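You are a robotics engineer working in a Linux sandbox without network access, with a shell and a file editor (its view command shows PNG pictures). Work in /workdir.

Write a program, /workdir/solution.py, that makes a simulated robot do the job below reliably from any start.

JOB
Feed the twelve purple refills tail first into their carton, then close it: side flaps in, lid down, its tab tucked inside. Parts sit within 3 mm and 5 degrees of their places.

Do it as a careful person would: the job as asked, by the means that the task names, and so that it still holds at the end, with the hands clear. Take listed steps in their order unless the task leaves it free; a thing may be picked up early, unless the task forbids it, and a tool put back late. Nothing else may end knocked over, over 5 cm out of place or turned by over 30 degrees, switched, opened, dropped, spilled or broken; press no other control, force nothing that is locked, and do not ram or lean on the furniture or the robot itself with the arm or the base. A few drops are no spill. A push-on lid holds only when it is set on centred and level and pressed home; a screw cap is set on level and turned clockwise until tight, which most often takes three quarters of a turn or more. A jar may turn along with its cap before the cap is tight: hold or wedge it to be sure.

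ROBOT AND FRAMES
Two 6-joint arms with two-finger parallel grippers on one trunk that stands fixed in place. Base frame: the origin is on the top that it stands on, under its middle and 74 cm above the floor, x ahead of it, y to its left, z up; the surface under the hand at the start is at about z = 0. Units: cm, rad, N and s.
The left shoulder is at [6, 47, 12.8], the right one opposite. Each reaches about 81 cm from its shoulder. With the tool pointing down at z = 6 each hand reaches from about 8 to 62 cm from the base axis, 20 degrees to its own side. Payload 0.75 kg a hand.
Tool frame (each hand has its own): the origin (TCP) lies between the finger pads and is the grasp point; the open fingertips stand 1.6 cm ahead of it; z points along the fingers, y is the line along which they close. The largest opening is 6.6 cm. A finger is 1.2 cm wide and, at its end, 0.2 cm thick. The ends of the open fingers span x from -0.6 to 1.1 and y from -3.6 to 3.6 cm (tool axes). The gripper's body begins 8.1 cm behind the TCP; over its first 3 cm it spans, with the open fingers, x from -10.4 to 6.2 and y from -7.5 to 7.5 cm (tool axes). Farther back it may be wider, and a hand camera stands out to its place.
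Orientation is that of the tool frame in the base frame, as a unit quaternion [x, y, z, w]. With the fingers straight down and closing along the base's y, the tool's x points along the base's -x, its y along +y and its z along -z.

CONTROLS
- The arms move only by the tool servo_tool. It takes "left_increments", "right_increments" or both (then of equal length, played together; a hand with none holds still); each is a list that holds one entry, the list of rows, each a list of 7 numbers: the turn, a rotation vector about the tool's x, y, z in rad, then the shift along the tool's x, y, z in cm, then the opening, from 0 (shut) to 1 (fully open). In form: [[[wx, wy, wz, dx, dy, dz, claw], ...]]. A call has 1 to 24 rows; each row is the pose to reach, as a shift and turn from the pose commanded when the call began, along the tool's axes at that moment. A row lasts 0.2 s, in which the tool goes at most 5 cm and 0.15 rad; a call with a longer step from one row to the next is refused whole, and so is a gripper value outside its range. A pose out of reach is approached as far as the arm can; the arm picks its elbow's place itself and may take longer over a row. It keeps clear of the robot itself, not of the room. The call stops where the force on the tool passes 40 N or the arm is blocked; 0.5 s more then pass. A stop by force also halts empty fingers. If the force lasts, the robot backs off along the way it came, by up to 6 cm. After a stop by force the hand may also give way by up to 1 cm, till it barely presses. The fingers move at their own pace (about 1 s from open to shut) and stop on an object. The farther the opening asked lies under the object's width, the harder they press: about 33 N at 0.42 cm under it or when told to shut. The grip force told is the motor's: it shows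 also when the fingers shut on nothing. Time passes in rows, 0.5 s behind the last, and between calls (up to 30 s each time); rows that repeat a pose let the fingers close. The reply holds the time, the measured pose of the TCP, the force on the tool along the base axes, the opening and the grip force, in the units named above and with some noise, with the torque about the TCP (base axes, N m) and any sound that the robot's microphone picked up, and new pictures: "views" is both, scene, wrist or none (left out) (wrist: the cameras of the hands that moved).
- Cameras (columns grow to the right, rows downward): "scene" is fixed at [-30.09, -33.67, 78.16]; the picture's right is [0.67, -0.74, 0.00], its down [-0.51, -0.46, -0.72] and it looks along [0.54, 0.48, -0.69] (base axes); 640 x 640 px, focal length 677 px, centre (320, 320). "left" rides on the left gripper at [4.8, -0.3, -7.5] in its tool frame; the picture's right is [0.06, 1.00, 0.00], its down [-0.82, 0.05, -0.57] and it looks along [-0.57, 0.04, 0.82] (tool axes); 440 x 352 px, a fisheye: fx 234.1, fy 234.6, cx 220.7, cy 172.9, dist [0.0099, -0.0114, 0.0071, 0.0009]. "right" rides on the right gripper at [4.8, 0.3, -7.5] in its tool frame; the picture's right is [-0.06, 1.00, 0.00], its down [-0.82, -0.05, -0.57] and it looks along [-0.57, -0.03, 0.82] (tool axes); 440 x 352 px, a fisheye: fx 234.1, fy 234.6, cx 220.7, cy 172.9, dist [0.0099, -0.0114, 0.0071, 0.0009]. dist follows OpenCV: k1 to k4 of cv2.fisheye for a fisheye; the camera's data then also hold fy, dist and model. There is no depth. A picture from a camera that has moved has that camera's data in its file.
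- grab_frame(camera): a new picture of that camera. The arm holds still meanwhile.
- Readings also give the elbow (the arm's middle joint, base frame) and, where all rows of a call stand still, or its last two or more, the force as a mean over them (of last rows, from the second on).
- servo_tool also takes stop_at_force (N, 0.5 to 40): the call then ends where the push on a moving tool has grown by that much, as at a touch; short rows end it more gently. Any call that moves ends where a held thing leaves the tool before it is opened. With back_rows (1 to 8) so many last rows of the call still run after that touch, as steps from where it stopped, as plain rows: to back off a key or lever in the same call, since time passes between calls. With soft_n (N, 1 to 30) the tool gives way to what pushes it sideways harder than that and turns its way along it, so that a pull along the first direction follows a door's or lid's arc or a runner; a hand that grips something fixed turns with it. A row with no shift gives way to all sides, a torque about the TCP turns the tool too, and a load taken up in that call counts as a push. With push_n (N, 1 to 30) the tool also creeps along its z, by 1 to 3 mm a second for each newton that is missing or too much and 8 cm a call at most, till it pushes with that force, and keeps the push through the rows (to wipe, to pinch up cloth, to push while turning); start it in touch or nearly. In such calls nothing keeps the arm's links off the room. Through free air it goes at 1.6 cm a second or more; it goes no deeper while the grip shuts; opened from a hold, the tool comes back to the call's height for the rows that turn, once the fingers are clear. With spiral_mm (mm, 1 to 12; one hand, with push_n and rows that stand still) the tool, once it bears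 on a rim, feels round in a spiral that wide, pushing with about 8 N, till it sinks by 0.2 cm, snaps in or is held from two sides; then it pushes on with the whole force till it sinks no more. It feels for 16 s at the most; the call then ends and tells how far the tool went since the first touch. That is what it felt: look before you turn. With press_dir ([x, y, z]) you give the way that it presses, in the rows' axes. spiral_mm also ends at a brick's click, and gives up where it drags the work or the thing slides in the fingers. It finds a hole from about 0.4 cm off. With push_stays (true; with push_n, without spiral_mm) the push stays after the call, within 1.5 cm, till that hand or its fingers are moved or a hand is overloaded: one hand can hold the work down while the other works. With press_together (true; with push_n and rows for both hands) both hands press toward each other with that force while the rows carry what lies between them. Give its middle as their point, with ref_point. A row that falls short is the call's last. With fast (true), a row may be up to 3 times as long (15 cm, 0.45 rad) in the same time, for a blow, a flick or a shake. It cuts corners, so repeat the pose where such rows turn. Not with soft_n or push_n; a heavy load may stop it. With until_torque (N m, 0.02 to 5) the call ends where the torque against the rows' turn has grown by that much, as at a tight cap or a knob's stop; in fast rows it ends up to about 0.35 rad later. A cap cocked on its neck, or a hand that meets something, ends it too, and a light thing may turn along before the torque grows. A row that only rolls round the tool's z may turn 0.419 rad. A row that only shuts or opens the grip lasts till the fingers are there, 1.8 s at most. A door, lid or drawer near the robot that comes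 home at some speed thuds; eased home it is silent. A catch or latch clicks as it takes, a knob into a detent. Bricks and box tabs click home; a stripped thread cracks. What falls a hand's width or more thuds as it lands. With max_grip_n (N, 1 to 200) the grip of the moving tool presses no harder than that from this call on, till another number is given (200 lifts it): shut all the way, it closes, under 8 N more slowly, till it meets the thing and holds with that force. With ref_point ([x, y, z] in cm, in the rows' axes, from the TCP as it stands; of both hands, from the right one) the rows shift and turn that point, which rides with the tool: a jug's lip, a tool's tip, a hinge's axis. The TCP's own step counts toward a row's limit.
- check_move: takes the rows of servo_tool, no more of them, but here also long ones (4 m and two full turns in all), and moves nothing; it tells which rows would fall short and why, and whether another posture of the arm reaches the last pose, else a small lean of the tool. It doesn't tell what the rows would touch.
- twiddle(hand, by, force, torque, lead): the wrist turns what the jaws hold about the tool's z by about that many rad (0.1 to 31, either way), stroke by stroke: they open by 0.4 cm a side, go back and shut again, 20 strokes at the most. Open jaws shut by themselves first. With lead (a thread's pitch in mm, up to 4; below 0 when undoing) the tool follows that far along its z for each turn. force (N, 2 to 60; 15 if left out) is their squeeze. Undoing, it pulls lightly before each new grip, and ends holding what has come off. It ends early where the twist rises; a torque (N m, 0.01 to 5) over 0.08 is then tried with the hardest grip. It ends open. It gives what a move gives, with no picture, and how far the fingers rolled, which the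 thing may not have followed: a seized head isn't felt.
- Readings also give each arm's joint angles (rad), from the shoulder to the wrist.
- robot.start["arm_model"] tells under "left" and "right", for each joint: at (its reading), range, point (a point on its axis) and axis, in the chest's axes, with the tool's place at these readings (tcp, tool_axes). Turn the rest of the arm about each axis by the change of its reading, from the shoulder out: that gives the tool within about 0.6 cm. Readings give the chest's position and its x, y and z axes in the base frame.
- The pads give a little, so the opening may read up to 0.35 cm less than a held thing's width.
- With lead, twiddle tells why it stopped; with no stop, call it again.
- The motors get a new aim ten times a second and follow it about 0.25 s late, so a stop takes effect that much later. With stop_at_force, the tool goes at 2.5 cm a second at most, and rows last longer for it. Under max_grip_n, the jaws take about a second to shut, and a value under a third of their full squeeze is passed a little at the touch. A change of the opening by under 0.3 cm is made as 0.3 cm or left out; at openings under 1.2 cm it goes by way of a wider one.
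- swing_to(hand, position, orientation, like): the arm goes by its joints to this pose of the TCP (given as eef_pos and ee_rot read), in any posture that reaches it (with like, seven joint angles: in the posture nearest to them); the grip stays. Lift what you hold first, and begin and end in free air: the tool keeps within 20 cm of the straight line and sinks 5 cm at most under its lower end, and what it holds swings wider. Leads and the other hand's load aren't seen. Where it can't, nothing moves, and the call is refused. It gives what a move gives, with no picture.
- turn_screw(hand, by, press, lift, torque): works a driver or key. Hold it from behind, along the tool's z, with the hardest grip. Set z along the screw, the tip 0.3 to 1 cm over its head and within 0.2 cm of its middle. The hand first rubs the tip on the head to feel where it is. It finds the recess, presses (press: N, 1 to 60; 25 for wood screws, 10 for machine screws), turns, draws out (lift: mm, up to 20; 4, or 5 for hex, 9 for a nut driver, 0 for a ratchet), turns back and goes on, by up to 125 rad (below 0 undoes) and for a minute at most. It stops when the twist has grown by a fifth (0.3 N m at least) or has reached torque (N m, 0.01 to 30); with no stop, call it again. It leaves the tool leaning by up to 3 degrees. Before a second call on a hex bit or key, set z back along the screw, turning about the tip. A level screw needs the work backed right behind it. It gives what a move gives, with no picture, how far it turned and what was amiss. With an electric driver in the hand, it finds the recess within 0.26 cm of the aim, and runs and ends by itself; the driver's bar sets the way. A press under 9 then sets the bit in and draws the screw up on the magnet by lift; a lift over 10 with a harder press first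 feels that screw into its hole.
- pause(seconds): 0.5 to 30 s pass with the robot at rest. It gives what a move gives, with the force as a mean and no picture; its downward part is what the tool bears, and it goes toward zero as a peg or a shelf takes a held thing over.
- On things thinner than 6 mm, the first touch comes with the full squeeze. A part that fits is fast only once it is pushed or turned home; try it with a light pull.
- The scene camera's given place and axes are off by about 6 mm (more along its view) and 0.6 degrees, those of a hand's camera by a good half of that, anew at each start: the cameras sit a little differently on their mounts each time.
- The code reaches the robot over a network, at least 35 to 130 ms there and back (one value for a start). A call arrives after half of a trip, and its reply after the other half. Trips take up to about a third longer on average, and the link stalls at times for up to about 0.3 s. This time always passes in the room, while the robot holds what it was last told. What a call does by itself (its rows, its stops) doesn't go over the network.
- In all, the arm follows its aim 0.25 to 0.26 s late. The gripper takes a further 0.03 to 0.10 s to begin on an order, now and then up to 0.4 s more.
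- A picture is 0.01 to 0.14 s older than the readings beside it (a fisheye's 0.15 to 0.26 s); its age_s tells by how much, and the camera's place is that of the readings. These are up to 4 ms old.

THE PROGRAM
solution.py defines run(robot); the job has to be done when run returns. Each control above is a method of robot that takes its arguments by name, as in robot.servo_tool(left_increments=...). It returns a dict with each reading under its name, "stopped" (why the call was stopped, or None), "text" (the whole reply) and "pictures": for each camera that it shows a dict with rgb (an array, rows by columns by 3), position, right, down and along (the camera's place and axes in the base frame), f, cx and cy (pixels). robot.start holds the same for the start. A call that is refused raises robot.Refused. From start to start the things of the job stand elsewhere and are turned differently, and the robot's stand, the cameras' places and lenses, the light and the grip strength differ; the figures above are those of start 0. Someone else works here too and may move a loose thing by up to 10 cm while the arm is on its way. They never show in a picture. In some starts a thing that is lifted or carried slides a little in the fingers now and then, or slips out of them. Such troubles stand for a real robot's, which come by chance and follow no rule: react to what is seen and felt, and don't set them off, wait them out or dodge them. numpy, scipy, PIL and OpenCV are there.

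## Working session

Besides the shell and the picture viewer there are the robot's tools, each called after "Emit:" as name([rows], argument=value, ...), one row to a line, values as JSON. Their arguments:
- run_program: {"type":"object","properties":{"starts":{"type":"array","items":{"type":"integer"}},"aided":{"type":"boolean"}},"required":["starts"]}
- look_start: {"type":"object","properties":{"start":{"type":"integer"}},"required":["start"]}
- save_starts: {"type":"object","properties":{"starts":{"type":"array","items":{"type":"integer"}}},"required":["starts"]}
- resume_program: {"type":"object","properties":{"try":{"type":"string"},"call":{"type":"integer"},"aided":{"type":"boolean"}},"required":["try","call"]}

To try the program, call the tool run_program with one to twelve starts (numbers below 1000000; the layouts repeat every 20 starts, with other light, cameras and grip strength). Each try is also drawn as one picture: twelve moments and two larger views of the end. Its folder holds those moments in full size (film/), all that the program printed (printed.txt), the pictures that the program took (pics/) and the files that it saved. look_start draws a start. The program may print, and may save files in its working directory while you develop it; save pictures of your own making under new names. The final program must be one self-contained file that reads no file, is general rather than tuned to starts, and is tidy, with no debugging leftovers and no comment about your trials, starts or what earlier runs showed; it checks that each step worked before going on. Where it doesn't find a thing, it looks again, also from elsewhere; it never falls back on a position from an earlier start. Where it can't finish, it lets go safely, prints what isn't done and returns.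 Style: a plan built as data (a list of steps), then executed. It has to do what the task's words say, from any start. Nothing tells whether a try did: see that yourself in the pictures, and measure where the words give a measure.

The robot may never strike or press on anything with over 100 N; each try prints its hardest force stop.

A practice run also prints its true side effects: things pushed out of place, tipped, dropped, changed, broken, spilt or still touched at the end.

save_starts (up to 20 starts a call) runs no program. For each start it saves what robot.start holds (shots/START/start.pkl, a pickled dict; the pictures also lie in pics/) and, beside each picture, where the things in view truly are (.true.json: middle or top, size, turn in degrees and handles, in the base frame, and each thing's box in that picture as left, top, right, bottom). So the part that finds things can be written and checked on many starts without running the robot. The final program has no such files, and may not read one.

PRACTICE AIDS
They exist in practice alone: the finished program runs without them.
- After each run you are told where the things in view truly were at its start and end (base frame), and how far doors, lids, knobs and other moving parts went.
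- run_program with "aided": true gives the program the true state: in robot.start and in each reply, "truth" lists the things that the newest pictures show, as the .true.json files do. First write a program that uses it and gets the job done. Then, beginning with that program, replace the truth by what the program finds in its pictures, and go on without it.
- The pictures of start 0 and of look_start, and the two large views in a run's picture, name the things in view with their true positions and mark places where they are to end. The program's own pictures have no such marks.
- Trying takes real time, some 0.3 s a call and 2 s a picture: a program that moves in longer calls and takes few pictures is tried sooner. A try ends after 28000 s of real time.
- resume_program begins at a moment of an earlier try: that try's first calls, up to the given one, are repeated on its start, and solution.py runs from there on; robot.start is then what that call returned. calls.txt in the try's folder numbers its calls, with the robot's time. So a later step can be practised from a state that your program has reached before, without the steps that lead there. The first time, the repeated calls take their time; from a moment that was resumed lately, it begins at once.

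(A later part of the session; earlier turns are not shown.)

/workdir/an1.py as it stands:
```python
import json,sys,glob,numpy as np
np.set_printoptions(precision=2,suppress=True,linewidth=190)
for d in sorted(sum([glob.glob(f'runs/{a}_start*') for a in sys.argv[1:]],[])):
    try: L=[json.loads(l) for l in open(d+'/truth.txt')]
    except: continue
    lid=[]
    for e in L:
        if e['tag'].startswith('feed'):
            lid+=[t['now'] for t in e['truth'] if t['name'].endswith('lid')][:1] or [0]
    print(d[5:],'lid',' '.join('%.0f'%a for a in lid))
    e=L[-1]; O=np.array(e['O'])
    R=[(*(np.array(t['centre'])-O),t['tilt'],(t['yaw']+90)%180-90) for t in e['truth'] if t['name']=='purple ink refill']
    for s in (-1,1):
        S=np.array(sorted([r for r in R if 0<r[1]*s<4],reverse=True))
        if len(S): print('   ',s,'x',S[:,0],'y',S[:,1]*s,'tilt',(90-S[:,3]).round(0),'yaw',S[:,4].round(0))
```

Emit:
run_program(starts=[1384,6000,6042,6063,6085,6176,6107,6129], aided=true)

```text
start 1384: the program ran to its end; ended at 932 s after 739 calls; force stops 0; side effects: none; picture: runs/147_start1384/film.png
truly, at the start (base frame, cm): purple ink refill middle [14.8, 14.0, 10.3], turned -180.0 degrees; purple ink refill middle [22.8, 14.0, 10.3], turned -180.0 degrees; purple ink refill middle [14.8, 18.5, 10.3], turned -180.0 degrees; purple ink refill middle [22.8, 18.5, 10.3], turned -180.0 degrees; purple ink refill middle [14.8, 23.0, 10.3], turned -180.0 degrees; purple ink refill middle [22.8, 23.0, 10.3], turned -180.0 degrees; purple ink refill middle [14.8, -13.0, 10.3], turned -180.0 degrees; purple ink refill middle [22.8, -13.0, 10.3], turned -180.0 degrees; purple ink refill middle [14.8, -17.5, 10.3], turned -180.0 degrees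; purple ink refill middle [22.8, -17.5, 10.3], turned -180.0 degrees; purple ink refill middle [14.8, -22.0, 10.3], turned -180.0 degrees; purple ink refill middle [22.8, -22.0, 10.3], turned -180.0 degrees; purple ink carton tuck tab middle [23.4, 0.5, 24.1], turned to 12.0 degrees (shut 100.0, open 0.0); purple ink carton lid middle [22.0, 0.5, 21.7], turned to 122.0 degrees (shut 0.0, open 150.0); purple ink carton right flap middle [19.0, -2.7, 21.0], turned to 118.0 degrees (shut 0.0, open 140.0); purple ink carton left flap middle [18.9, 3.6, 21.1], turned to 112.0 degrees (shut 0.0, open 140.0)
truly, at the end (base frame, cm): purple ink carton right flap middle [18.9, -1.1, 20.2], turned to 1.4 degrees (shut 0.0, open 140.0); purple ink carton lid middle [18.9, 0.6, 20.3], turned to 0.0 degrees (shut 0.0, open 150.0); purple ink carton tuck tab middle [16.6, 0.6, 19.7], turned to 83.0 degrees (shut 100.0, open 0.0); purple ink refill carton middle [18.8, 0.6, 10.7], turned -91.0 degrees; refill carton leaflet middle [44.8, 9.9, 13.3], turned -85.0 degrees; refill packing board middle [18.8, 0.5, 3.5], turned -90.0 degrees; practice cloth middle [31.0, -53.8, 1.5], its own corners [[22.3, -47.1, 2.0], [20.3, -60.6, 0.2], [38.8, -59.4, 1.2], [40.8, -49.1, 0.1]], 31% lying open
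truly, parts that move: purple ink carton tuck tab turns from 100 (shut) to 0 (open) degrees: 12 at the start, 12 to 96.7 on the way, 83 at the end; purple ink carton lid turns from 0 (shut) to 150 (open) degrees: 122 at the start, -0 to 124.8 on the way, 0 at the end; purple ink carton right flap turns from 0 (shut) to 140 (open) degrees: 118 at the start, 1.4 to 118.2 on the way, 1.4 at the end; purple ink carton left flap turns from 0 (shut) to 140 (open) degrees: 112 at the start, 1.4 to 112.2 on the way, 1.4 at the end
feed refill 10: the refill's tail has caught at the mouth
feed refill 10: the refill's tail has caught at the mouth
feed refill 10: the refill's tail has caught at the mouth
feed refill 11: the refill's tail has caught at the mouth
feed refill 11: the refill's tail has caught at the mouth
feed refill 11: the refill's tail has caught at the mouth
forced
Done: twelve refills are in the carton, and it is closed.
lef1 lid0 rig1 tuc83

start 6000: the program ran to its end; ended at 868 s after 712 calls; force stops 0; side effects: none; picture: runs/147_start6000/film.png
truly, at the start (base frame, cm): purple ink refill middle [14.8, 14.0, 10.3], turned -180.0 degrees; purple ink refill middle [22.8, 14.0, 10.3], turned -180.0 degrees; purple ink refill middle [14.8, 18.5, 10.3], turned -180.0 degrees; purple ink refill middle [22.8, 18.5, 10.3], turned -180.0 degrees; purple ink refill middle [14.8, 23.0, 10.3], turned -180.0 degrees; purple ink refill middle [22.8, 23.0, 10.3], turned -180.0 degrees; purple ink refill middle [14.8, -13.0, 10.3], turned -180.0 degrees; purple ink refill middle [22.8, -13.0, 10.3], turned -180.0 degrees; purple ink refill middle [14.8, -17.5, 10.3], turned -180.0 degrees; purple ink refill middle [22.8, -17.5,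 10.3], turned -180.0 degrees; purple ink refill middle [14.8, -22.0, 10.3], turned -180.0 degrees; purple ink refill middle [22.8, -22.0, 10.3], turned -180.0 degrees; purple ink carton tuck tab middle [23.4, 0.5, 24.1], turned to 12.0 degrees (shut 100.0, open 0.0); purple ink carton right flap middle [19.0, -2.7, 21.0], turned to 118.0 degrees (shut 0.0, open 140.0); purple ink carton lid middle [22.0, 0.5, 21.7], turned to 122.0 degrees (shut 0.0, open 150.0); purple ink carton left flap middle [18.9, 3.6, 21.1], turned to 112.0 degrees (shut 0.0, open 140.0)
truly, at the end (base frame, cm): purple ink carton right flap middle [18.9, -1.1, 20.2], turned to 1.4 degrees (shut 0.0, open 140.0); purple ink carton lid middle [18.9, 0.6, 20.3], turned to 0.0 degrees (shut 0.0, open 150.0); purple ink carton tuck tab middle [16.7, 0.6, 19.7], turned to 83.0 degrees (shut 100.0, open 0.0); purple ink refill carton middle [18.8, 0.6, 10.7], turned -91.0 degrees; refill packing board middle [18.8, 0.5, 3.5], turned -90.0 degrees; refill carton leaflet middle [47.6, -5.2, 13.3], turned -104.0 degrees; practice cloth middle [31.0, -53.8, 1.5], its own corners [[22.3, -47.1, 2.0], [20.3, -60.6, 0.2], [38.8, -59.4, 1.2], [40.8, -49.1, 0.1]], 31% lying open
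truly, parts that move: purple ink carton tuck tab turns from 100 (shut) to 0 (open) degrees: 12 at the start, 12 to 100 on the way, 83 at the end; purple ink carton right flap turns from 0 (shut) to 140 (open) degrees: 118 at the start, 1.4 to 118.2 on the way, 1.4 at the end; purple ink carton lid turns from 0 (shut) to 150 (open) degrees: 122 at the start, -0 to 126.2 on the way, 0 at the end; purple ink carton left flap turns from 0 (shut) to 140 (open) degrees: 112 at the start, 1.4 to 118.5 on the way, 1.4 at the end
feed refill 9: the refill's tail has caught at the mouth
feed refill 10: the refill's tail has caught at the mouth
feed refill 10: the refill's tail has caught at the mouth
forced
Done: twelve refills are in the carton, and it is closed.
lef1 lid0 rig1 tuc83

start 6042: the program ran to its end; ended at 656 s after 476 calls; force stops 0; side effects: dozen refill is still touched; picture: runs/147_start6042/film.png
truly, at the start (base frame, cm): purple ink refill middle [14.8, 14.0, 10.3], turned -180.0 degrees; purple ink refill middle [22.8, 14.0, 10.3], turned -180.0 degrees; purple ink refill middle [14.8, 18.5, 10.3], turned -180.0 degrees; purple ink refill middle [22.8, 18.5, 10.3], turned -180.0 degrees; purple ink refill middle [14.8, 23.0, 10.3], turned -180.0 degrees; purple ink refill middle [22.8, 23.0, 10.3], turned -180.0 degrees; purple ink refill middle [14.8, -13.0, 10.3], turned -180.0 degrees; purple ink refill middle [22.8, -13.0, 10.3], turned -180.0 degrees; purple ink refill middle [14.8, -17.5, 10.3], turned -180.0 degrees; purple ink refill middle [22.8, -17.5, 10.3], turned -180.0 degrees; purple ink refill middle [14.8, -22.0, 10.3], turned -180.0 degrees; purple ink refill middle [22.8, -22.0, 10.3], turned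 -180.0 degrees; purple ink carton tuck tab middle [23.4, 0.5, 24.1], turned to 12.0 degrees (shut 100.0, open 0.0); purple ink carton right flap middle [19.0, -2.7, 21.0], turned to 118.0 degrees (shut 0.0, open 140.0); purple ink carton left flap middle [18.9, 3.6, 21.1], turned to 112.0 degrees (shut 0.0, open 140.0); purple ink carton lid middle [22.0, 0.5, 21.7], turned to 122.0 degrees (shut 0.0, open 150.0)
truly, at the end (base frame, cm): purple ink refill middle [17.4, -0.8, 10.5], turned 0.0 degrees; purple ink refill middle [22.7, 15.0, 30.8], turned 92.0 degrees; purple ink refill middle [18.5, -0.8, 10.5], turned -1.0 degrees; purple ink refill middle [18.0, -0.8, 10.5], turned 0.0 degrees; purple ink refill middle [19.6, -0.6, 10.4], turned -1.0 degrees; purple ink refill middle [19.1, -0.8, 10.4], turned 0.0 degrees; purple ink refill middle [17.0, 1.7, 10.5], turned 0.0 degrees; purple ink refill middle [22.8, -13.0, 10.3], turned -1.0 degrees; purple ink refill middle [18.3, 1.7, 10.5], turned 1.0 degrees; purple ink refill middle [17.6, 1.7, 10.5], turned 0.0 degrees; purple ink refill middle [19.3, 1.7, 10.4], turned 0.0 degrees; purple ink refill middle [18.8, 1.7, 10.4], turned 0.0 degrees; purple ink carton tuck tab middle [23.4, 0.5, 24.2], turned to 12.0 degrees (shut 100.0, open 0.0); purple ink carton left flap middle [19.0, 3.5, 21.1], turned to 112.1 degrees (shut 0.0, open 140.0); purple ink carton lid middle [22.1, 0.5, 21.7], turned to 120.0 degrees (shut 0.0, open 150.0); purple ink carton right flap middle [19.0, -2.7, 21.0], turned to 118.1 degrees (shut 0.0, open 140.0)
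truly, parts that move: purple ink carton tuck tab turns from 100 (shut) to 0 (open) degrees: 12 at the start, 12 to 12 on the way, 12 at the end; purple ink carton right flap turns from 0 (shut) to 140 (open) degrees: 118 at the start, 118 to 118.1 on the way, 118.1 at the end; purple ink carton left flap turns from 0 (shut) to 140 (open) degrees: 112 at the start, 112 to 112.1 on the way, 112.1 at the end; purple ink carton lid turns from 0 (shut) to 150 (open) degrees: 122 at the start, 120 to 122.6 on the way, 120 at the end
feed refill 11: the refill's tail has caught at the mouth
feed refill 11: the refill's tail has caught at the mouth
feed refill 11: the refill's tail has caught at the mouth
feed refill 11: the refill has swung in the fingers
feed refill 11: the refill's tail has caught at the mouth
feed refill 11: the refill's tail has caught at the mouth
feed refill 11: the refill's tail has caught at the mouth
feed refill 11: the refill's tail has caught at the mouth
Not done: feed refill 11; feed refill 12; crease the tab; stand the refills upright; fold in the right flap; fold in the left flap; bring the lid down; tuck in the tab; clear the hands
lef112 lid120 rig118 tuc12

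start 6063: the program ran to its end; ended at 1201 s after 1022 calls; force stops 0; side effects: none; picture: runs/147_start6063/film.png
truly, at the start (base frame, cm): purple ink refill middle [14.8, 14.0, 10.3], turned -180.0 degrees; purple ink refill middle [22.8, 14.0, 10.3], turned -180.0 degrees; purple ink refill middle [14.8, 18.5, 10.3], turned -180.0 degrees; purple ink refill middle [22.8, 18.5, 10.3], turned -180.0 degrees; purple ink refill middle [14.8, 23.0, 10.3], turned -180.0 degrees; purple ink refill middle [22.8, 23.0, 10.3], turned -180.0 degrees; purple ink refill middle [14.8, -13.0, 10.3], turned -180.0 degrees; purple ink refill middle [22.8, -13.0, 10.3], turned -180.0 degrees; purple ink refill middle [14.8, -17.5, 10.3], turned -180.0 degrees; purple ink refill middle [22.8, -17.5, 10.3], turned -180.0 degrees; purple ink refill middle [14.8, -22.0, 10.3], turned -180.0 degrees; purple ink refill middle [22.8, -22.0, 10.3], turned -180.0 degrees; purple ink carton tuck tab middle [23.4, 0.5, 24.1], turned to 12.0 degrees (shut 100.0, open 0.0); purple ink carton right flap middle [19.0, -2.7, 21.0], turned to 118.0 degrees (shut 0.0, open 140.0); purple ink carton lid middle [22.0, 0.5, 21.7], turned to 122.0 degrees (shut 0.0, open 150.0); purple ink carton left flap middle [18.9, 3.6, 21.1], turned to 112.0 degrees (shut 0.0, open 140.0)
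truly, at the end (base frame, cm): purple ink refill middle [18.3, 1.6, 10.5], turned 6.0 degrees; purple ink refill middle [18.8, 1.8, 10.5], turned -2.0 degrees; purple ink carton tuck tab middle [17.1, 0.6, 22.7], turned to 45.9 degrees (shut 100.0, open 0.0); purple ink carton left flap middle [19.0, 2.2, 20.3], turned to 9.2 degrees (shut 0.0, open 140.0); purple ink carton lid middle [19.4, 0.5, 21.5], turned to 38.4 degrees (shut 0.0, open 150.0); purple ink carton right flap middle [18.9, -1.1, 20.3], turned to 9.2 degrees (shut 0.0, open 140.0); purple ink refill carton middle [18.8, 0.5, 10.7], turned -91.0 degrees; refill packing board middle [18.8, 0.5, 3.5], turned -90.0 degrees; refill carton leaflet middle [45.6, -6.7, 13.3], turned -87.0 degrees
truly, parts that move: purple ink carton tuck tab turns from 100 (shut) to 0 (open) degrees: 12 at the start, 12 to 99.4 on the way, 45.9 at the end; purple ink carton right flap turns from 0 (shut) to 140 (open) degrees: 118 at the start, 1.4 to 118.2 on the way, 9.2 at the end; purple ink carton lid turns from 0 (shut) to 150 (open) degrees: 122 at the start, -0 to 122.5 on the way, 38.4 at the end; purple ink carton left flap turns from 0 (shut) to 140 (open) degrees: 112 at the start, 1.4 to 116.1 on the way, 9.2 at the end
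feed refill 8: the refill's tail has caught at the mouth
feed refill 8: the refill's tail has caught at the mouth
feed refill 8: the refill's tail has caught at the mouth
feed refill 12: the refill's tail has caught at the mouth
tuck in the tab: the lid does not stay down, so its tab is not home
tuck in the tab: the lid does not stay down, so its tab is not home
tuck in the tab: the lid does not stay down, so its tab is not home
tuck in the tab: the lid does not stay down, so its tab is not home
tuck in the tab: the lid does not stay down, so its tab is not home
Not done: tuck in the tab; clear the hands
lef9 lid38 rig9 tuc46

start 6085: the program ran to its end; ended at 742 s after 567 calls; force stops 0; side effects: none; picture: runs/147_start6085/film.png
truly, at the start (base frame, cm): purple ink refill middle [14.8, 14.0, 10.3], turned -180.0 degrees; purple ink refill middle [22.8, 14.0, 10.3], turned -180.0 degrees; purple ink refill middle [14.8, 18.5, 10.3], turned -180.0 degrees; purple ink refill middle [22.8, 18.5, 10.3], turned -180.0 degrees; purple ink refill middle [14.8, 23.0, 10.3], turned -180.0 degrees; purple ink refill middle [22.8, 23.0, 10.3], turned -180.0 degrees; purple ink refill middle [14.8, -13.0, 10.3], turned -180.0 degrees; purple ink refill middle [22.8, -13.0, 10.3], turned -180.0 degrees; purple ink refill middle [14.8, -17.5, 10.3], turned -180.0 degrees; purple ink refill middle [22.8, -17.5, 10.3], turned -180.0 degrees; purple ink refill middle [14.8, -22.0, 10.3], turned -180.0 degrees; purple ink refill middle [22.8, -22.0, 10.3], turned -180.0 degrees; purple ink carton tuck tab middle [23.4, 0.5, 24.1], turned to 12.0 degrees (shut 100.0, open 0.0); purple ink carton lid middle [22.0, 0.5, 21.7], turned to 122.0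 degrees (shut 0.0, open 150.0); purple ink carton left flap middle [18.9, 3.6, 21.1], turned to 112.0 degrees (shut 0.0, open 140.0); purple ink carton right flap middle [19.0, -2.7, 21.0], turned to 118.0 degrees (shut 0.0, open 140.0)
truly, at the end (base frame, cm): purple ink carton right flap middle [18.9, -1.1, 20.2], turned to 1.4 degrees (shut 0.0, open 140.0); purple ink carton left flap middle [18.9, 2.2, 20.2], turned to 1.4 degrees (shut 0.0, open 140.0); purple ink carton lid middle [18.9, 0.6, 20.3], turned to 0.0 degrees (shut 0.0, open 150.0); purple ink carton tuck tab middle [16.6, 0.6, 19.7], turned to 83.0 degrees (shut 100.0, open 0.0); purple ink refill carton middle [18.8, 0.6, 10.7], turned -90.0 degrees; refill packing board middle [18.8, 0.5, 3.5], turned -90.0 degrees; refill carton leaflet middle [41.4, -0.7, 13.3], turned -94.0 degrees; practice cloth middle [31.0, -53.8, 1.5], its own corners [[22.3, -47.1, 2.0], [20.3, -60.6, 0.2], [38.8, -59.4, 1.2], [40.8, -49.1, 0.1]], 31% lying open
truly, parts that move: purple ink carton tuck tab turns from 100 (shut) to 0 (open) degrees: 12 at the start, 12 to 100 on the way, 83 at the end; purple ink carton lid turns from 0 (shut) to 150 (open) degrees: 122 at the start, -0 to 125.1 on the way, 0 at the end; purple ink carton left flap turns from 0 (shut) to 140 (open) degrees: 112 at the start, 0.6 to 113.7 on the way, 1.4 at the end; purple ink carton right flap turns from 0 (shut) to 140 (open) degrees: 118 at the start, 1.4 to 118.1 on the way, 1.4 at the end
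feed refill 12: the refill's tail has caught at the mouth
Done: twelve refills are in the carton, and it is closed.
lef1 lid0 rig1 tuc83

start 6176: the program ran to its end; ended at 883 s after 670 calls; force stops 0; side effects: none; picture: runs/147_start6176/film.png
truly, at the start (base frame, cm): purple ink refill middle [14.8, 19.0, 10.3], turned 180.0 degrees; purple ink refill middle [22.8, 19.0, 10.3], turned 180.0 degrees; purple ink refill middle [14.8, 23.5, 10.3], turned 180.0 degrees; purple ink refill middle [22.8, 23.5, 10.3], turned 180.0 degrees; purple ink refill middle [14.8, 28.0, 10.3], turned 180.0 degrees; purple ink refill middle [22.8, 28.0, 10.3], turned 180.0 degrees; purple ink refill middle [14.8, -8.0, 10.3], turned 180.0 degrees; purple ink refill middle [22.8, -8.0, 10.3], turned 180.0 degrees; purple ink refill middle [14.8, -12.5, 10.3], turned 180.0 degrees; purple ink refill middle [22.8, -12.5, 10.3], turned 180.0 degrees; purple ink refill middle [14.8, -17.0, 10.3], turned 180.0 degrees; purple ink refill middle [22.8, -17.0, 10.3], turned 180.0 degrees; purple ink carton tuck tab middle [23.4, 5.5, 24.1], turned to 12.0 degrees (shut 100.0, open 0.0); purple ink carton left flap middle [19.0, 8.6, 21.1], turned to 112.0 degrees (shut 0.0, open 140.0); purple ink carton lid middle [22.0, 5.5, 21.7], turned to 122.0 degrees (shut 0.0, open 150.0); purple ink carton right flap middle [19.0, 2.3, 21.0], turned to 118.0 degrees (shut 0.0, open 140.0)
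truly, at the end (base frame, cm): purple ink carton right flap middle [18.9, 3.9, 20.2], turned to 1.4 degrees (shut 0.0, open 140.0); purple ink carton lid middle [18.9, 5.5, 20.3], turned to 0.0 degrees (shut 0.0, open 150.0); purple ink carton tuck tab middle [16.7, 5.6, 19.7], turned to 83.0 degrees (shut 100.0, open 0.0); purple ink refill carton middle [18.8, 5.5, 10.7], turned -91.0 degrees; refill packing board middle [18.8, 5.5, 3.5], turned -90.0 degrees; refill carton leaflet middle [44.9, 9.9, 13.3], turned -89.0 degrees; practice cloth middle [31.0, -48.8, 1.5], its own corners [[22.3, -42.1, 2.0], [20.2, -55.6, 0.2], [38.8, -54.4, 1.2], [40.8, -44.1, 0.1]], 31% lying open
truly, parts that move: purple ink carton tuck tab turns from 100 (shut) to 0 (open) degrees: 12 at the start, 11.9 to 97.3 on the way, 83 at the end; purple ink carton left flap turns from 0 (shut) to 140 (open) degrees: 112 at the start, 1.4 to 112.8 on the way, 1.4 at the end; purple ink carton lid turns from 0 (shut) to 150 (open) degrees: 122 at the start, -0 to 124.8 on the way, 0 at the end; purple ink carton right flap turns from 0 (shut) to 140 (open) degrees: 118 at the start, 1.4 to 118.2 on the way, 1.4 at the end
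feed refill 10: the refill's tail has caught at the mouth
feed refill 10: the refill's tail has caught at the mouth
feed refill 12: the refill's tail has caught at the mouth
feed refill 12: the refill's tail has caught at the mouth
feed refill 12: the refill's tail has caught at the mouth
feed refill 12: the refill's tail has caught at the mouth
feed refill 12: the refill's tail has caught at the mouth
Done: twelve refills are in the carton, and it is closed.
lef1 lid0 rig1 tuc83

start 6107: the program ran to its end; ended at 1164 s after 909 calls; force stops 0; side effects: none; picture: runs/147_start6107/film.png
truly, at the start (base frame, cm): purple ink refill middle [14.8, 9.0, 10.3], turned -180.0 degrees; purple ink refill middle [22.8, 9.0, 10.3], turned -180.0 degrees; purple ink refill middle [14.8, 13.5, 10.3], turned -180.0 degrees; purple ink refill middle [22.8, 13.5, 10.3], turned -180.0 degrees; purple ink refill middle [14.8, 18.0, 10.3], turned -180.0 degrees; purple ink refill middle [22.8, 18.0, 10.3], turned -180.0 degrees; purple ink refill middle [14.8, -18.0, 10.3], turned -180.0 degrees; purple ink refill middle [22.8, -18.0, 10.3], turned -180.0 degrees; purple ink refill middle [14.8, -22.5, 10.3], turned -180.0 degrees; purple ink refill middle [22.8, -22.5, 10.3], turned -180.0 degrees; purple ink refill middle [14.8, -27.0, 10.3], turned -180.0 degrees; purple ink refill middle [22.8, -27.0, 10.3], turned -180.0 degrees; purple ink carton tuck tab middle [23.4, -4.5, 24.1], turned to 12.0 degrees (shut 100.0, open 0.0); purple ink carton right flap middle [19.0, -7.7, 21.0], turned to 118.0 degrees (shut 0.0, open 140.0); purple ink carton lid middle [22.1, -4.5, 21.7], turned to 122.0 degrees (shut 0.0, open 150.0); purple ink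 carton left flap middle [19.0, -1.4, 21.1], turned to 112.0 degrees (shut 0.0, open 140.0)
truly, at the end (base frame, cm): purple ink carton lid middle [18.9, -4.4, 20.6], turned to 7.7 degrees (shut 0.0, open 150.0); purple ink carton tuck tab middle [16.7, -4.4, 20.2], turned to 87.9 degrees (shut 100.0, open 0.0); purple ink carton right flap middle [18.9, -6.1, 20.2], turned to 2.6 degrees (shut 0.0, open 140.0); purple ink refill carton middle [18.8, -4.4, 10.7], turned -91.0 degrees; refill packing board middle [18.8, -4.5, 3.5], turned -90.0 degrees; refill carton leaflet middle [46.9, -1.4, 13.3], turned -94.0 degrees
truly, parts that move: purple ink carton tuck tab turns from 100 (shut) to 0 (open) degrees: 12 at the start, 12 to 100 on the way, 87.9 at the end; purple ink carton right flap turns from 0 (shut) to 140 (open) degrees: 118 at the start, 1.4 to 118.1 on the way, 2.6 at the end; purple ink carton lid turns from 0 (shut) to 150 (open) degrees: 122 at the start, -0 to 126.7 on the way, 7.7 at the end; purple ink carton left flap turns from 0 (shut) to 140 (open) degrees: 112 at the start, -0 to 121.3 on the way, 2.6 at the end
forced
tuck in the tab: the lid does not stay down, so its tab is not home
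tuck in the tab: the lid does not stay down, so its tab is not home
tuck in the tab: the lid does not stay down, so its tab is not home
tuck in the tab: the lid does not stay down, so its tab is not home
tuck in the tab: the lid does not stay down, so its tab is not home
Not done: tuck in the tab; clear the hands
lef3 lid8 rig3 tuc88

start 6129: the program ran to its end; ended at 1166 s after 946 calls; force stops 0; side effects: none; picture: runs/147_start6129/film.png
truly, at the start (base frame, cm): purple ink refill middle [14.8, 14.0, 10.3], turned 180.0 degrees; purple ink refill middle [22.8, 14.0, 10.3], turned 180.0 degrees; purple ink refill middle [14.8, 18.5, 10.3], turned 180.0 degrees; purple ink refill middle [22.8, 18.5, 10.3], turned 180.0 degrees; purple ink refill middle [14.8, 23.0, 10.3], turned 180.0 degrees; purple ink refill middle [22.8, 23.0, 10.3], turned 180.0 degrees; purple ink refill middle [14.8, -13.0, 10.3], turned 180.0 degrees; purple ink refill middle [22.8, -13.0, 10.3], turned 180.0 degrees; purple ink refill middle [14.8, -17.5, 10.3], turned 180.0 degrees; purple ink refill middle [22.8, -17.5, 10.3], turned 180.0 degrees; purple ink refill middle [14.8, -22.0, 10.3], turned 180.0 degrees; purple ink refill middle [22.8, -22.0, 10.3], turned 180.0 degrees; purple ink carton tuck tab middle [23.4, 0.5, 24.1], turned to 12.0 degrees (shut 100.0, open 0.0); purple ink carton lid middle [22.0, 0.5, 21.7], turned to 122.0 degrees (shut 0.0, open 150.0); purple ink carton right flap middle [19.0, -2.7, 21.0], turned to 118.0 degrees (shut 0.0, open 140.0); purple ink carton left flap middle [19.0, 3.6, 21.1], turned to 112.0 degrees (shut 0.0, open 140.0)
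truly, at the end (base frame, cm): purple ink carton left flap middle [19.0, 2.2, 20.2], turned to 1.4 degrees (shut 0.0, open 140.0); purple ink carton right flap middle [18.9, -1.1, 20.2], turned to 1.4 degrees (shut 0.0, open 140.0); purple ink carton lid middle [18.9, 0.5, 20.3], turned to 0.0 degrees (shut 0.0, open 150.0); purple ink carton tuck tab middle [16.7, 0.6, 19.7], turned to 83.0 degrees (shut 100.0, open 0.0); purple ink refill carton middle [18.8, 0.5, 10.7], turned -91.0 degrees; refill packing board middle [18.8, 0.5, 3.5], turned -90.0 degrees; refill carton leaflet middle [48.2, -6.7, 13.3], turned -87.0 degrees; practice cloth middle [31.0, -53.8, 1.5], its own corners [[22.3, -47.1, 2.0], [20.2, -60.6, 0.2], [38.8, -59.4, 1.2], [40.8, -49.1, 0.1]], 31% lying open
truly, parts that move: purple ink carton tuck tab turns from 100 (shut) to 0 (open) degrees: 12 at the start, 12 to 100 on the way, 83 at the end; purple ink carton lid turns from 0 (shut) to 150 (open) degrees: 122 at the start, -0 to 126 on the way, 0 at the end; purple ink carton right flap turns from 0 (shut) to 140 (open) degrees: 118 at the start, 1.4 to 118.2 on the way, 1.4 at the end; purple ink carton left flap turns from 0 (shut) to 140 (open) degrees: 112 at the start, 1.4 to 112.2 on the way, 1.4 at the end
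feed refill 9: the refill's tail has caught at the mouth
feed refill 11: the refill's tail has caught at the mouth
feed refill 12: the refill's tail has caught at the mouth
Some refills may still lean off their places.
Done: twelve refills are in the carton, and it is closed.
lef1 lid0 rig1 tuc83
```

```bash
cd /workdir; python3 an1.py 147 | grep lid; for s in 1384 6000 6042 6063 6085 6176 6107 6129; do echo == $s; cut -d' ' -f2- runs/147_start$s/fill.txt | sed 's/ y[0-9]*$//' | awk 'NR<=7 || NR==12' | tr '\n' '|'; echo; grep -E "== stand|TOP" runs/147_start$s/ob.txt | sed 's/F\[.*\] w[0-9.]* //' | tr '\n' '|'; echo; grep HEADS runs/147_start$s/ob.txt | tail -1 | sed 's/.*\] c/c/'; done
```

```text
147_start1384 lid 122 122 121 121 121 121 121 121 120 120 119 119
147_start6000 lid 122 122 121 121 121 121 121 120 120 120 119 119
147_start6042 lid 123 122 122 122 122 122 122 121 121 121
147_start6063 lid 122 122 122 122 122 121 121 120 120 120 120 120
147_start6085 lid 121 122 122 122 122 122 121 121 121 121 121 120
147_start6107 lid 121 122 122 121 121 121 121 121 121 120 120 120
147_start6129 lid 121 121 121 121 121 121 120 120 120 120 119 119
147_start6176 lid 122 123 122 122 122 121 121 121 120 120 120 119
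== 1384
1 c-1-1 -3 L9|2 c-1+1 17 -14 L35|3 c-0-1 18 10 -15 L305|4 c-0+1 18 16 9 -15 L2305|5 c-0-1 18 16 9 5 -15 L23005|6 c-0+1 18 16 13 10 2 -14 L222305|7 c-0-1 19 16 14 10 8 -1 -15 L2223304|12 c-1+0 18 16 13 11 8 6 3 1 -4 -6 -9 -21 L223344555550|
639 r == stand the refills upright lef112 lid124 rig118 tuc38 c-1+0 L213334344000|737 TOP 1.0 False False lef1 lid0 rig1 tuc83 c-1+0|
c-1+0 18 17 9 6 3 1 -2 -7 -11 -13 -17 -21 L120001100000 y322332322310
== 6000
1 c-0-1 -4 L9|2 c-1+1 -5 -14 L95|3 c-1-1 -1 -5 -14 L995|4 c-1+1 8 -8 -10 -14 L0775|5 c-1-1 8 3 -10 -13 -15 L00554|6 c-1+1 15 12 1 -12 -15 -17 L450443|7 c-0-1 15 12 2 -3 -15 -17 -20 L4500211|12 c-1+1 18 16 13 11 8 6 1 -1 -4 -6 -10 -20 L223344455550|
619 r == stand the refills upright lef118 lid124 rig118 tuc49 c-1+0 L221000000200|710 TOP 2.9 False False lef1 lid0 rig1 tuc83 c-0+0|
c-1+0 18 17 9 7 2 0 -5 -6 -11 -13 -18 -20 L220000000000 y323232132332
== 6042
1 c-0-1 16 L1|2 c-0+1 19 17 L22|3 c-0-1 19 17 13 L223|4 c-0+1 19 16 13 8 L0000|5 c-0-1 19 16 13 9 4 L00000|6 c-0+1 20 17 14 12 8 3 L111220|7 c-0+0 20 17 15 12 8 3 -2 L1112200|

== 6063
1 c-0-1 18 L2|2 c-0+1 -2 -6 L99|3 c-0-1 8 -5 -8 L499|4 c-0+1 19 11 -5 -8 L2099|5 c-0-1 1 -2 -6 -11 -14 L98665|6 c-0+1 3 -8 -10 -13 -18 -18 L022221|7 c-1-1 3 -3 -8 -11 -15 -18 -19 L0001000|12 c-1+1 19 18 13 10 8 5 0 0 -5 -6 -11 -17 L102233333331|
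697 r == stand the refills upright lef116 lid121 rig118 tuc44 c-0+0 L000111111000|791 TOP 42.6 False False lef11 lid43 rig11 tuc43 c-1+1|847 TOP 39.5 False False lef10 lid40 rig10 tuc44 c-1+1|904 TOP 39.3 False False lef10 lid40 rig10 tuc55 c-1+0|957 TOP 37.6 False False lef9 lid39 rig9 tuc46 c-1+0|1014 TOP 37.5 False False lef9 lid38 rig9 tuc46 c-0+0|
c-0+0 19 17 11 9 6 2 -2 -3 -8 -10 -16 -18 L000111111000 y333333413322
== 6085
1 c-0-1 14 L0|2 c-0+1 19 17 L22|3 c-0-1 19 17 13 L223|4 c-0+1 20 18 15 12 L1223|5 c-0-1 20 18 15 12 4 L12230|6 c-0+1 20 18 15 12 9 2 L122220|7 c-0-1 20 18 15 12 9 7 -2 L1222230|12 c-1+1 19 17 14 12 9 7 3 1 -3 -4 -8 -18 L112233444550|
468 r == stand the refills upright lef114 lid124 rig118 tuc39 c-1+0 L110000000000|565 TOP 1.0 False False lef1 lid0 rig1 tuc83 c-1+1|
c-1+0 19 17 11 8 5 2 -2 -5 -9 -11 -16 -18 L110000000000 y232223232313
== 6176
1 c-0-1 14 L0|2 c-0+1 -2 -5 L99|3 c-0-1 11 -6 -8 L299|4 c-0+1 17 9 -16 -18 L2032|5 c-0-1 17 9 3 -16 -18 L20032|6 c-1+1 17 13 9 2 -19 -20 L233000|7 c-1-1 17 13 10 2 -3 -19 -20 L2330000|12 c-1+0 19 16 14 11 9 6 4 -1 -3 -7 -9 -19 L122334444440|
581 r == stand the refills upright lef113 lid124 rig118 tuc42 c-1+0 L120000000001|668 TOP 1.0 False False lef1 lid0 rig1 tuc83 c-0+0|
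c-1+0 19 17 11 8 4 1 -2 -6 -8 -12 -16 -19 L120000000001 y233333232020
== 6107
1 c-0-1 14 L0|2 c-0+1 14 11 L11|3 c-0-1 19 16 10 L220|4 c-0+1 20 16 13 10 L0000|5 c-0-1 20 17 14 10 5 L00000|6 c-0+1 20 17 14 11 8 4 L000000|7 c-0-1 20 17 14 11 8 4 -3 L0000000|12 c-1+1 19 16 13 11 8 6 3 1 -2 -5 -8 -17 L001112233440|
594 r == stand the refills upright lef121 lid122 rig118 tuc53 c-1+0 L000000103222|683 TOP 5.6 False False lef3 lid8 rig3 tuc88 c-1+0|740 TOP 6.7 False False lef3 lid8 rig3 tuc88 c-1+1|798 TOP 36.6 False False lef9 lid38 rig9 tuc44 c-0+0|850 TOP 36.9 False False lef9 lid38 rig9 tuc56 c-1+0|901 TOP 7.8 False False lef3 lid8 rig3 tuc88 c-1+1|
c-1+0 20 16 13 10 7 3 0 -3 -7 -10 -17 -19 L000000000021 y032323222123
== 6129
1 c-1-1 -3 L9|2 c-0+1 13 -13 L06|3 c-0-1 14 11 -13 L006|4 c-0+1 18 16 8 -16 L2304|5 c-0-1 18 16 9 5 -16 L23004|6 c-0+1 19 16 13 10 1 -16 L233304|7 c-0-1 19 17 13 11 2 -1 -17 L2333013|12 c-1+0 17 13 11 8 6 3 1 -2 -5 -10 -11 L23445566666|
853 r == stand the refills upright lef112 lid126 rig118 tuc42 c-0+0 L220000000000|944 TOP 1.0 False False lef1 lid0 rig1 tuc83 c-1+0|
c-0+0 19 18 9 6 2 0 -4 -7 -10 -13 -19 -20 L220000000000 y232323333330grep: runs/147_start6042/ob.txt: No such file or directory
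grep: runs/147_start6042/ob.txt: No such file or directory
```

```bash
cd /workdir; for s in 6063; do grep -A30 "== stand" runs/147_start$s/ob.txt | cut -c1-120; done; for s in 1384 6000 6085 6176 6107 6129; do echo == $s; grep -A17 "== fold in the left" runs/147_start$s/ob.txt | awk 'NR==1||NR==3||NR==4||NR==9||NR>11' | cut -c1-120 | head -9; done
```

```text
697 r == stand the refills upright F[ -2.5  -12.23   6.5 ] w4.53 lef116 lid121 rig118 tuc44 c-0+0 L000111111000
712 r == fold in the right flap F[ 0.14 -0.72  0.7 ] w5.60 lef116 lid121 rig23 tuc44 c-0+0 L000000000000
727 l == fold in the left flap F[-0.54  0.81  0.68] w6.60 lef14 lid120 rig27 tuc44 c-0-2 L00000000000
729 l glide F[-0.38  0.79  0.95] w4.20 lef21 lid99 rig28 tuc48 c-1+0 L10000000221
731 l glide F[-0.56  0.93  0.72] w3.05 lef14 lid73 rig28 tuc47 c-1+0 L10000000221
733 r fingers F[-0.13 -0.99  0.23] w6.55 lef13 lid76 rig7 tuc47 c-2-4 L22111010322
735 l glide F[-0.56  0.87  0.56] w2.30 lef7 lid56 rig8 tuc47 c-2-3 L22100010321
737 l glide F[-0.48  0.95  0.49] w1.70 lef6 lid42 rig10 tuc47 c-1+0 L11000000221
740 r slide_off F[-0.18 -5.31  1.5 ] w6.58 lef6 lid42 rig10 tuc47 c-1+0 L11000000321
752 l slide_off F[-0.7   5.39  1.24] w1.70 lef11 lid44 rig11 tuc47 c-1+1 L2000000221
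753 r == bring the lid down F[ 0.84 -1.23  2.3 ] w1.30 lef11 lid44 rig11 tuc47 c-1+1 L2000000221
755 r fingers F[ 0.68 -1.28  1.97] w2.10 lef9 lid39 rig9 tuc47 c-1+1 L2000000221
757 r fingers F[ 0.52 -1.33  1.54] w3.23 lef7 lid32 rig7 tuc47 c-1+1 L2100000221
768 l fingers F[-2.39 -0.28  0.74] w5.80 lef8 lid34 rig8 tuc81 c-1+1 L100021
772 l fingers F[-2.13 -0.14  0.37] w5.05 lef8 lid34 rig8 tuc97 c-1+1 L100021
774 r fingers F[ 0.28 -1.45  0.98] w4.62 lef5 lid23 rig5 tuc97 c-1+1 L10000
776 r fingers F[ 0.18 -1.45  0.77] w5.25 lef4 lid18 rig4 tuc94 c-1+1 L10000
781 l leave_tab F[-3.25  2.98  4.99] w6.55 lef4 lid18 rig4 tuc54 c-1+1 L10000
787 r press_home F[ 0.67 -1.34  1.67] w2.95 lef8 lid35 rig8 tuc42 c-1+1 L100000
791 TOP 42.6 False False lef11 lid43 rig11 tuc43 c-1+1
808 r fingers F[ 0.71 -1.19  1.98] w2.25 lef9 lid39 rig9 tuc43 c-1+1 L1000000
810 r fingers F[ 0.2  -1.29  1.31] w3.55 lef6 lid28 rig6 tuc43 c-1+1 L1000000
822 l fingers F[-2.38  0.01  0.71] w5.72 lef6 lid27 rig6 tuc83 c-1+1 L1000000
826 l fingers F[-2.1  -0.07  0.47] w5.10 lef6 lid27 rig6 tuc96 c-1+1 L1000000
828 r fingers F[ 0.15 -1.36  1.03] w3.95 lef6 lid24 rig6 tuc96 c-1+1 L100000
830 r fingers F[ 0.01 -1.4   0.7 ] w4.67 lef4 lid16 rig4 tuc91 c-1+1 L100000
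835 l leave_tab F[-3.25  2.82  5.08] w6.60 lef4 lid16 rig4 tuc55 c-1+0 L100000
843 r press_home F[ 0.36 -1.34  1.5 ] w3.05 lef7 lid31 rig7 tuc43 c-1+1 L1000000
847 TOP 39.5 False False lef10 lid40 rig10 tuc44 c-1+1
866 r fingers F[ 0.72 -1.23  1.83] w2.40 lef9 lid39 rig9 tuc44 c-1+1 L21000000
868 r fingers F[ 0.46 -1.28  1.49] w3.40 lef7 lid32 rig7 tuc44 c-1+1 L21000000
== 1384
669 l == fold in the left flap F[-0.53  0.77  0.78] w6.61 lef14 lid124 rig15 tuc38 c-0+0 L1333434000
673 l glide F[-0.58  0.86  0.55] w3.02 lef6 lid71 rig16 tuc46 c-1+0 L1334444000
675 r fingers F[ 0.05 -0.96  0.48] w6.57 lef6 lid70 rig6 tuc46 c-1+0 L1334444000
696 r == bring the lid down F[ 0.72 -1.12  2.28] w1.30 lef10 lid40 rig10 tuc45 c-1+1 L3444000
713 l fingers F[-2.4  -0.18  0.77] w5.47 lef7 lid29 rig7 tuc80 c-1+0 L4000
717 l fingers F[-2.13 -0.28  0.31] w4.90 lef7 lid29 rig7 tuc97 c-1+0 L44000
719 r fingers F[ 0.23 -1.34  0.93] w4.25 lef4 lid17 rig4 tuc90 c-1+0 L4000
721 r fingers F[ 0.   -1.36  0.74] w4.84 lef3 lid10 rig3 tuc89 c-1+0 L4000
726 l leave_tab F[-3.34  2.95  4.88] w6.61 lef3 lid11 rig3 tuc89 c-1+0 L4000
== 6000
644 l == fold in the left flap F[-0.55  0.82  0.73] w6.59 lef13 lid124 rig24 tuc48 c-1-3 L220000001200
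648 l glide F[-0.59  0.87  0.66] w2.90 lef11 lid70 rig24 tuc48 c-1+0 L200000000200
650 r fingers F[ 0.04 -0.87  0.47] w6.58 lef11 lid70 rig9 tuc48 c-1-3 L200000000200
669 r == bring the lid down F[ 0.75 -1.18  2.1 ] w1.30 lef9 lid39 rig9 tuc42 c-1+0 L000000200
686 l fingers F[-2.38  0.06  0.71] w5.41 lef7 lid30 rig7 tuc82 c-1+0 L000000
690 l fingers F[-2.03  0.14  0.26] w4.75 lef7 lid30 rig7 tuc100 c-1+0 L000000
692 r fingers F[ 0.22 -1.41  0.97] w3.95 lef5 lid20 rig5 tuc96 c-1+0 L000000
694 r fingers F[ 0.17 -1.42  0.79] w4.57 lef4 lid14 rig4 tuc90 c-1+0 L000000
699 l leave_tab F[-3.3   2.98  5.04] w6.55 lef4 lid14 rig4 tuc90 c-1+0 L000000
== 6085
498 l == fold in the left flap F[-0.52  0.8   0.66] w6.61 lef7 lid124 rig23 tuc40 c-1-2 L000000000000
502 l glide F[-0.53  0.98  0.54] w2.92 lef4 lid72 rig21 tuc39 c-1+1 L000000211000
504 r fingers F[-0.25 -1.06  0.28] w6.55 lef4 lid71 rig8 tuc39 c-1+0 L000000211000
523 r == bring the lid down F[ 0.69 -1.13  2.18] w1.30 lef9 lid39 rig9 tuc37 c-1+1 L0000000000
540 l fingers F[-2.41 -0.    0.68] w5.89 lef6 lid28 rig6 tuc84 c-1+1 L0000000
544 l fingers F[-2.12 -0.02  0.51] w5.29 lef6 lid28 rig6 tuc98 c-1+1 L0000000
546 r fingers F[ 0.25 -1.4   0.98] w3.85 lef5 lid20 rig5 tuc95 c-1+1 L0000000
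548 r fingers F[ 0.14 -1.44  0.7 ] w4.52 lef3 lid11 rig3 tuc89 c-1+0 L0000000
553 l leave_tab F[-3.26  2.88  4.99] w6.59 lef3 lid12 rig3 tuc89 c-1+0 L0000000
== 6176
606 l == fold in the left flap F[-0.51  0.76  0.64] w6.60 lef10 lid124 rig20 tuc42 c-1-2 L200000000
610 l glide F[-0.61  0.91  0.55] w2.99 lef8 lid70 rig17 tuc44 c-1+0 L322111101
612 r fingers F[-0.13 -0.81  0.44] w6.60 lef7 lid70 rig7 tuc44 c-1+0 L322111111
631 r == bring the lid down F[ 0.65 -1.14  2.13] w1.30 lef8 lid35 rig8 tuc40 c-1+0 L3222111
647 l fingers F[-2.39  0.19  0.28] w5.35 lef6 lid25 rig6 tuc85 c-1+0 L33211
649 l fingers F[-2.09  0.12  0.29] w4.69 lef6 lid25 rig6 tuc97 c-1+0 L33211
651 r fingers F[ 0.32 -1.33  1.06] w3.83 lef3 lid13 rig3 tuc90 c-1+0 L33211
653 r fingers F[ 0.24 -1.41  0.89] w4.63 lef3 lid8 rig3 tuc89 c-1-1 L43211
658 l leave_tab F[-3.27  2.92  5.11] w6.60 lef2 lid6 rig2 tuc87 c-1-1 L33211
== 6107
621 l == fold in the left flap F[-0.26  0.53  1.31] w6.59 lef33 lid121 rig24 tuc52 c-1+3 L000000003221
625 l glide F[-1.17  0.68  0.39] w2.94 lef-0 lid67 rig20 tuc52 c-5+0 L888776655443
627 r fingers F[ 0.2  -1.03  0.43] w6.59 lef-0 lid67 rig8 tuc52 c-5+0 L888776655443
646 r == bring the lid down F[ 0.92 -1.2   2.33] w1.30 lef10 lid40 rig10 tuc45 c-0-1 L66554433221
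662 l fingers F[-2.5  -1.09  1.2 ] w6.59 lef6 lid24 rig6 tuc66 c-0-1 L5433221
666 l fingers F[-2.09 -1.3   0.63] w5.51 lef6 lid24 rig6 tuc93 c-0-1 L5433221
668 r fingers F[ 0.21 -1.39  1.05] w4.13 lef4 lid16 rig4 tuc89 c-0-1 L5433221
670 r fingers F[ 0.03 -1.41  0.73] w4.89 lef2 lid8 rig2 tuc88 c-1-1 L6543221
675 l leave_tab F[-3.08  3.78  3.55] w6.59 lef2 lid8 rig2 tuc88 c-1-1 L6433221
== 6129
880 l == fold in the left flap F[-0.54  0.69  0.93] w6.59 lef18 lid125 rig21 tuc42 c-1-2 L220000000000
884 l glide F[-0.64  0.8   0.64] w2.91 lef9 lid69 rig21 tuc46 c-1+0 L32110000000
886 r fingers F[-0.13 -0.95  0.34] w6.54 lef9 lid69 rig5 tuc46 c-1+0 L32110000000
904 r == bring the lid down F[ 0.8  -1.04  2.15] w1.30 lef10 lid40 rig10 tuc45 c-2+0 L3322111000
920 l fingers F[-2.48 -0.12  0.63] w5.50 lef6 lid29 rig6 tuc83 c-1+0 L3211000
924 l fingers F[-1.98 -0.07  0.31] w4.61 lef6 lid27 rig6 tuc100 c+1+0 L3210000
926 r fingers F[ 0.31 -1.2   0.91] w3.81 lef4 lid16 rig4 tuc95 c+1+0 L3210000
928 r fingers F[ 0.25 -1.22  0.74] w4.29 lef3 lid12 rig3 tuc92 c+1+0 L3210000
933 l leave_tab F[-3.26  3.03  4.83] w6.59 lef4 lid13 rig4 tuc90 c-1+0 L3221000
```

```bash
cd /workdir; ls; wc -l a_geo.py b_board.py c2_arm.py f1_ready.py f2_fill.py f3_comb.py f4_close.py f5_plan.py z2.py; cat mf.sh st.sh
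```

```text
__pycache__
an1.py
ba.pkl
ba.py
cl.sh
cy.py
dev
dump.py
fc.py
final_v1.py
final_v2.py
fl.py
fs.py
ft.py
fu.py
hd0.py
hd1.py
hd2.py
hs.py
hv.py
ik.py
lib.py
mf.sh
mk.sh
mont.py
ob2.py
obs.py
ov.py
pics
pv.py
runs
score.py
shots
show.py
sim1.py
sim2.py
sim3.py
solution.py
src
src_old1
src_old2
src_old3
src_old4
st.sh
start0
sw.py
sx.py
sy.py
t1.py
t10.py
t11.py
t12.py
t13.py
t14.py
t15.py
t16.py
t17.py
t18.py
t19.py
t2.py
t20.py
t21.py
t22.py
t23.py
t24.py
t25.py
t26.py
t27.py
t28.py
t29.py
t3.py
t30.py
t31.py
t32.py
t33.py
t34.py
t35.py
t36.py
t37.py
t38.py
t39.py
t4.py
t40.py
t41.py
t42.py
t43.py
t44.py
t45.py
t46.py
t47.py
t48.py
t49.py
t5.py
t50.py
t51.py
t52.py
t53.py
t54.py
t55.py
t6.py
t7.py
t8.py
t9.py
tl.py
tv.py
v
v.png
vw.py
0 total
#!/bin/sh
cd /workdir; ./mk.sh a_geo.py b_board.py c2_arm.py f1_ready.py f2_fill.py f3_comb.py f4_close.py f5_plan.py "$@"; python3 -m pyflakes solution.py 2>/dev/null; python3 -c "import solution"
#!/bin/sh
# st.sh run stepnumber -> src/s_state.py ; prints the call number
f=$(ls /workdir/runs/$1/state_$2_*.txt); echo $f
sed 's/^STATE [0-9]* /D.S=/' $f > /workdir/src/s_state.pywc: a_geo.py: No such file or directory
wc: b_board.py: No such file or directory
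wc: c2_arm.py: No such file or directory
wc: f1_ready.py: No such file or directory
wc: f2_fill.py: No such file or directory
wc: f3_comb.py: No such file or directory
wc: f4_close.py: No such file or directory
wc: f5_plan.py: No such file or directory
wc: z2.py: No such file or directory
```

```bash
cd /workdir; cat f2_fill.py f3_comb.py
```

```text
cat: f2_fill.py: No such file or directory
cat: f3_comb.py: No such file or directory
```

```bash
cd /workdir; cat f4_close.py f5_plan.py z2.py
```

```text
cat: f4_close.py: No such file or directory
cat: f5_plan.py: No such file or directory
cat: z2.py: No such file or directory
```

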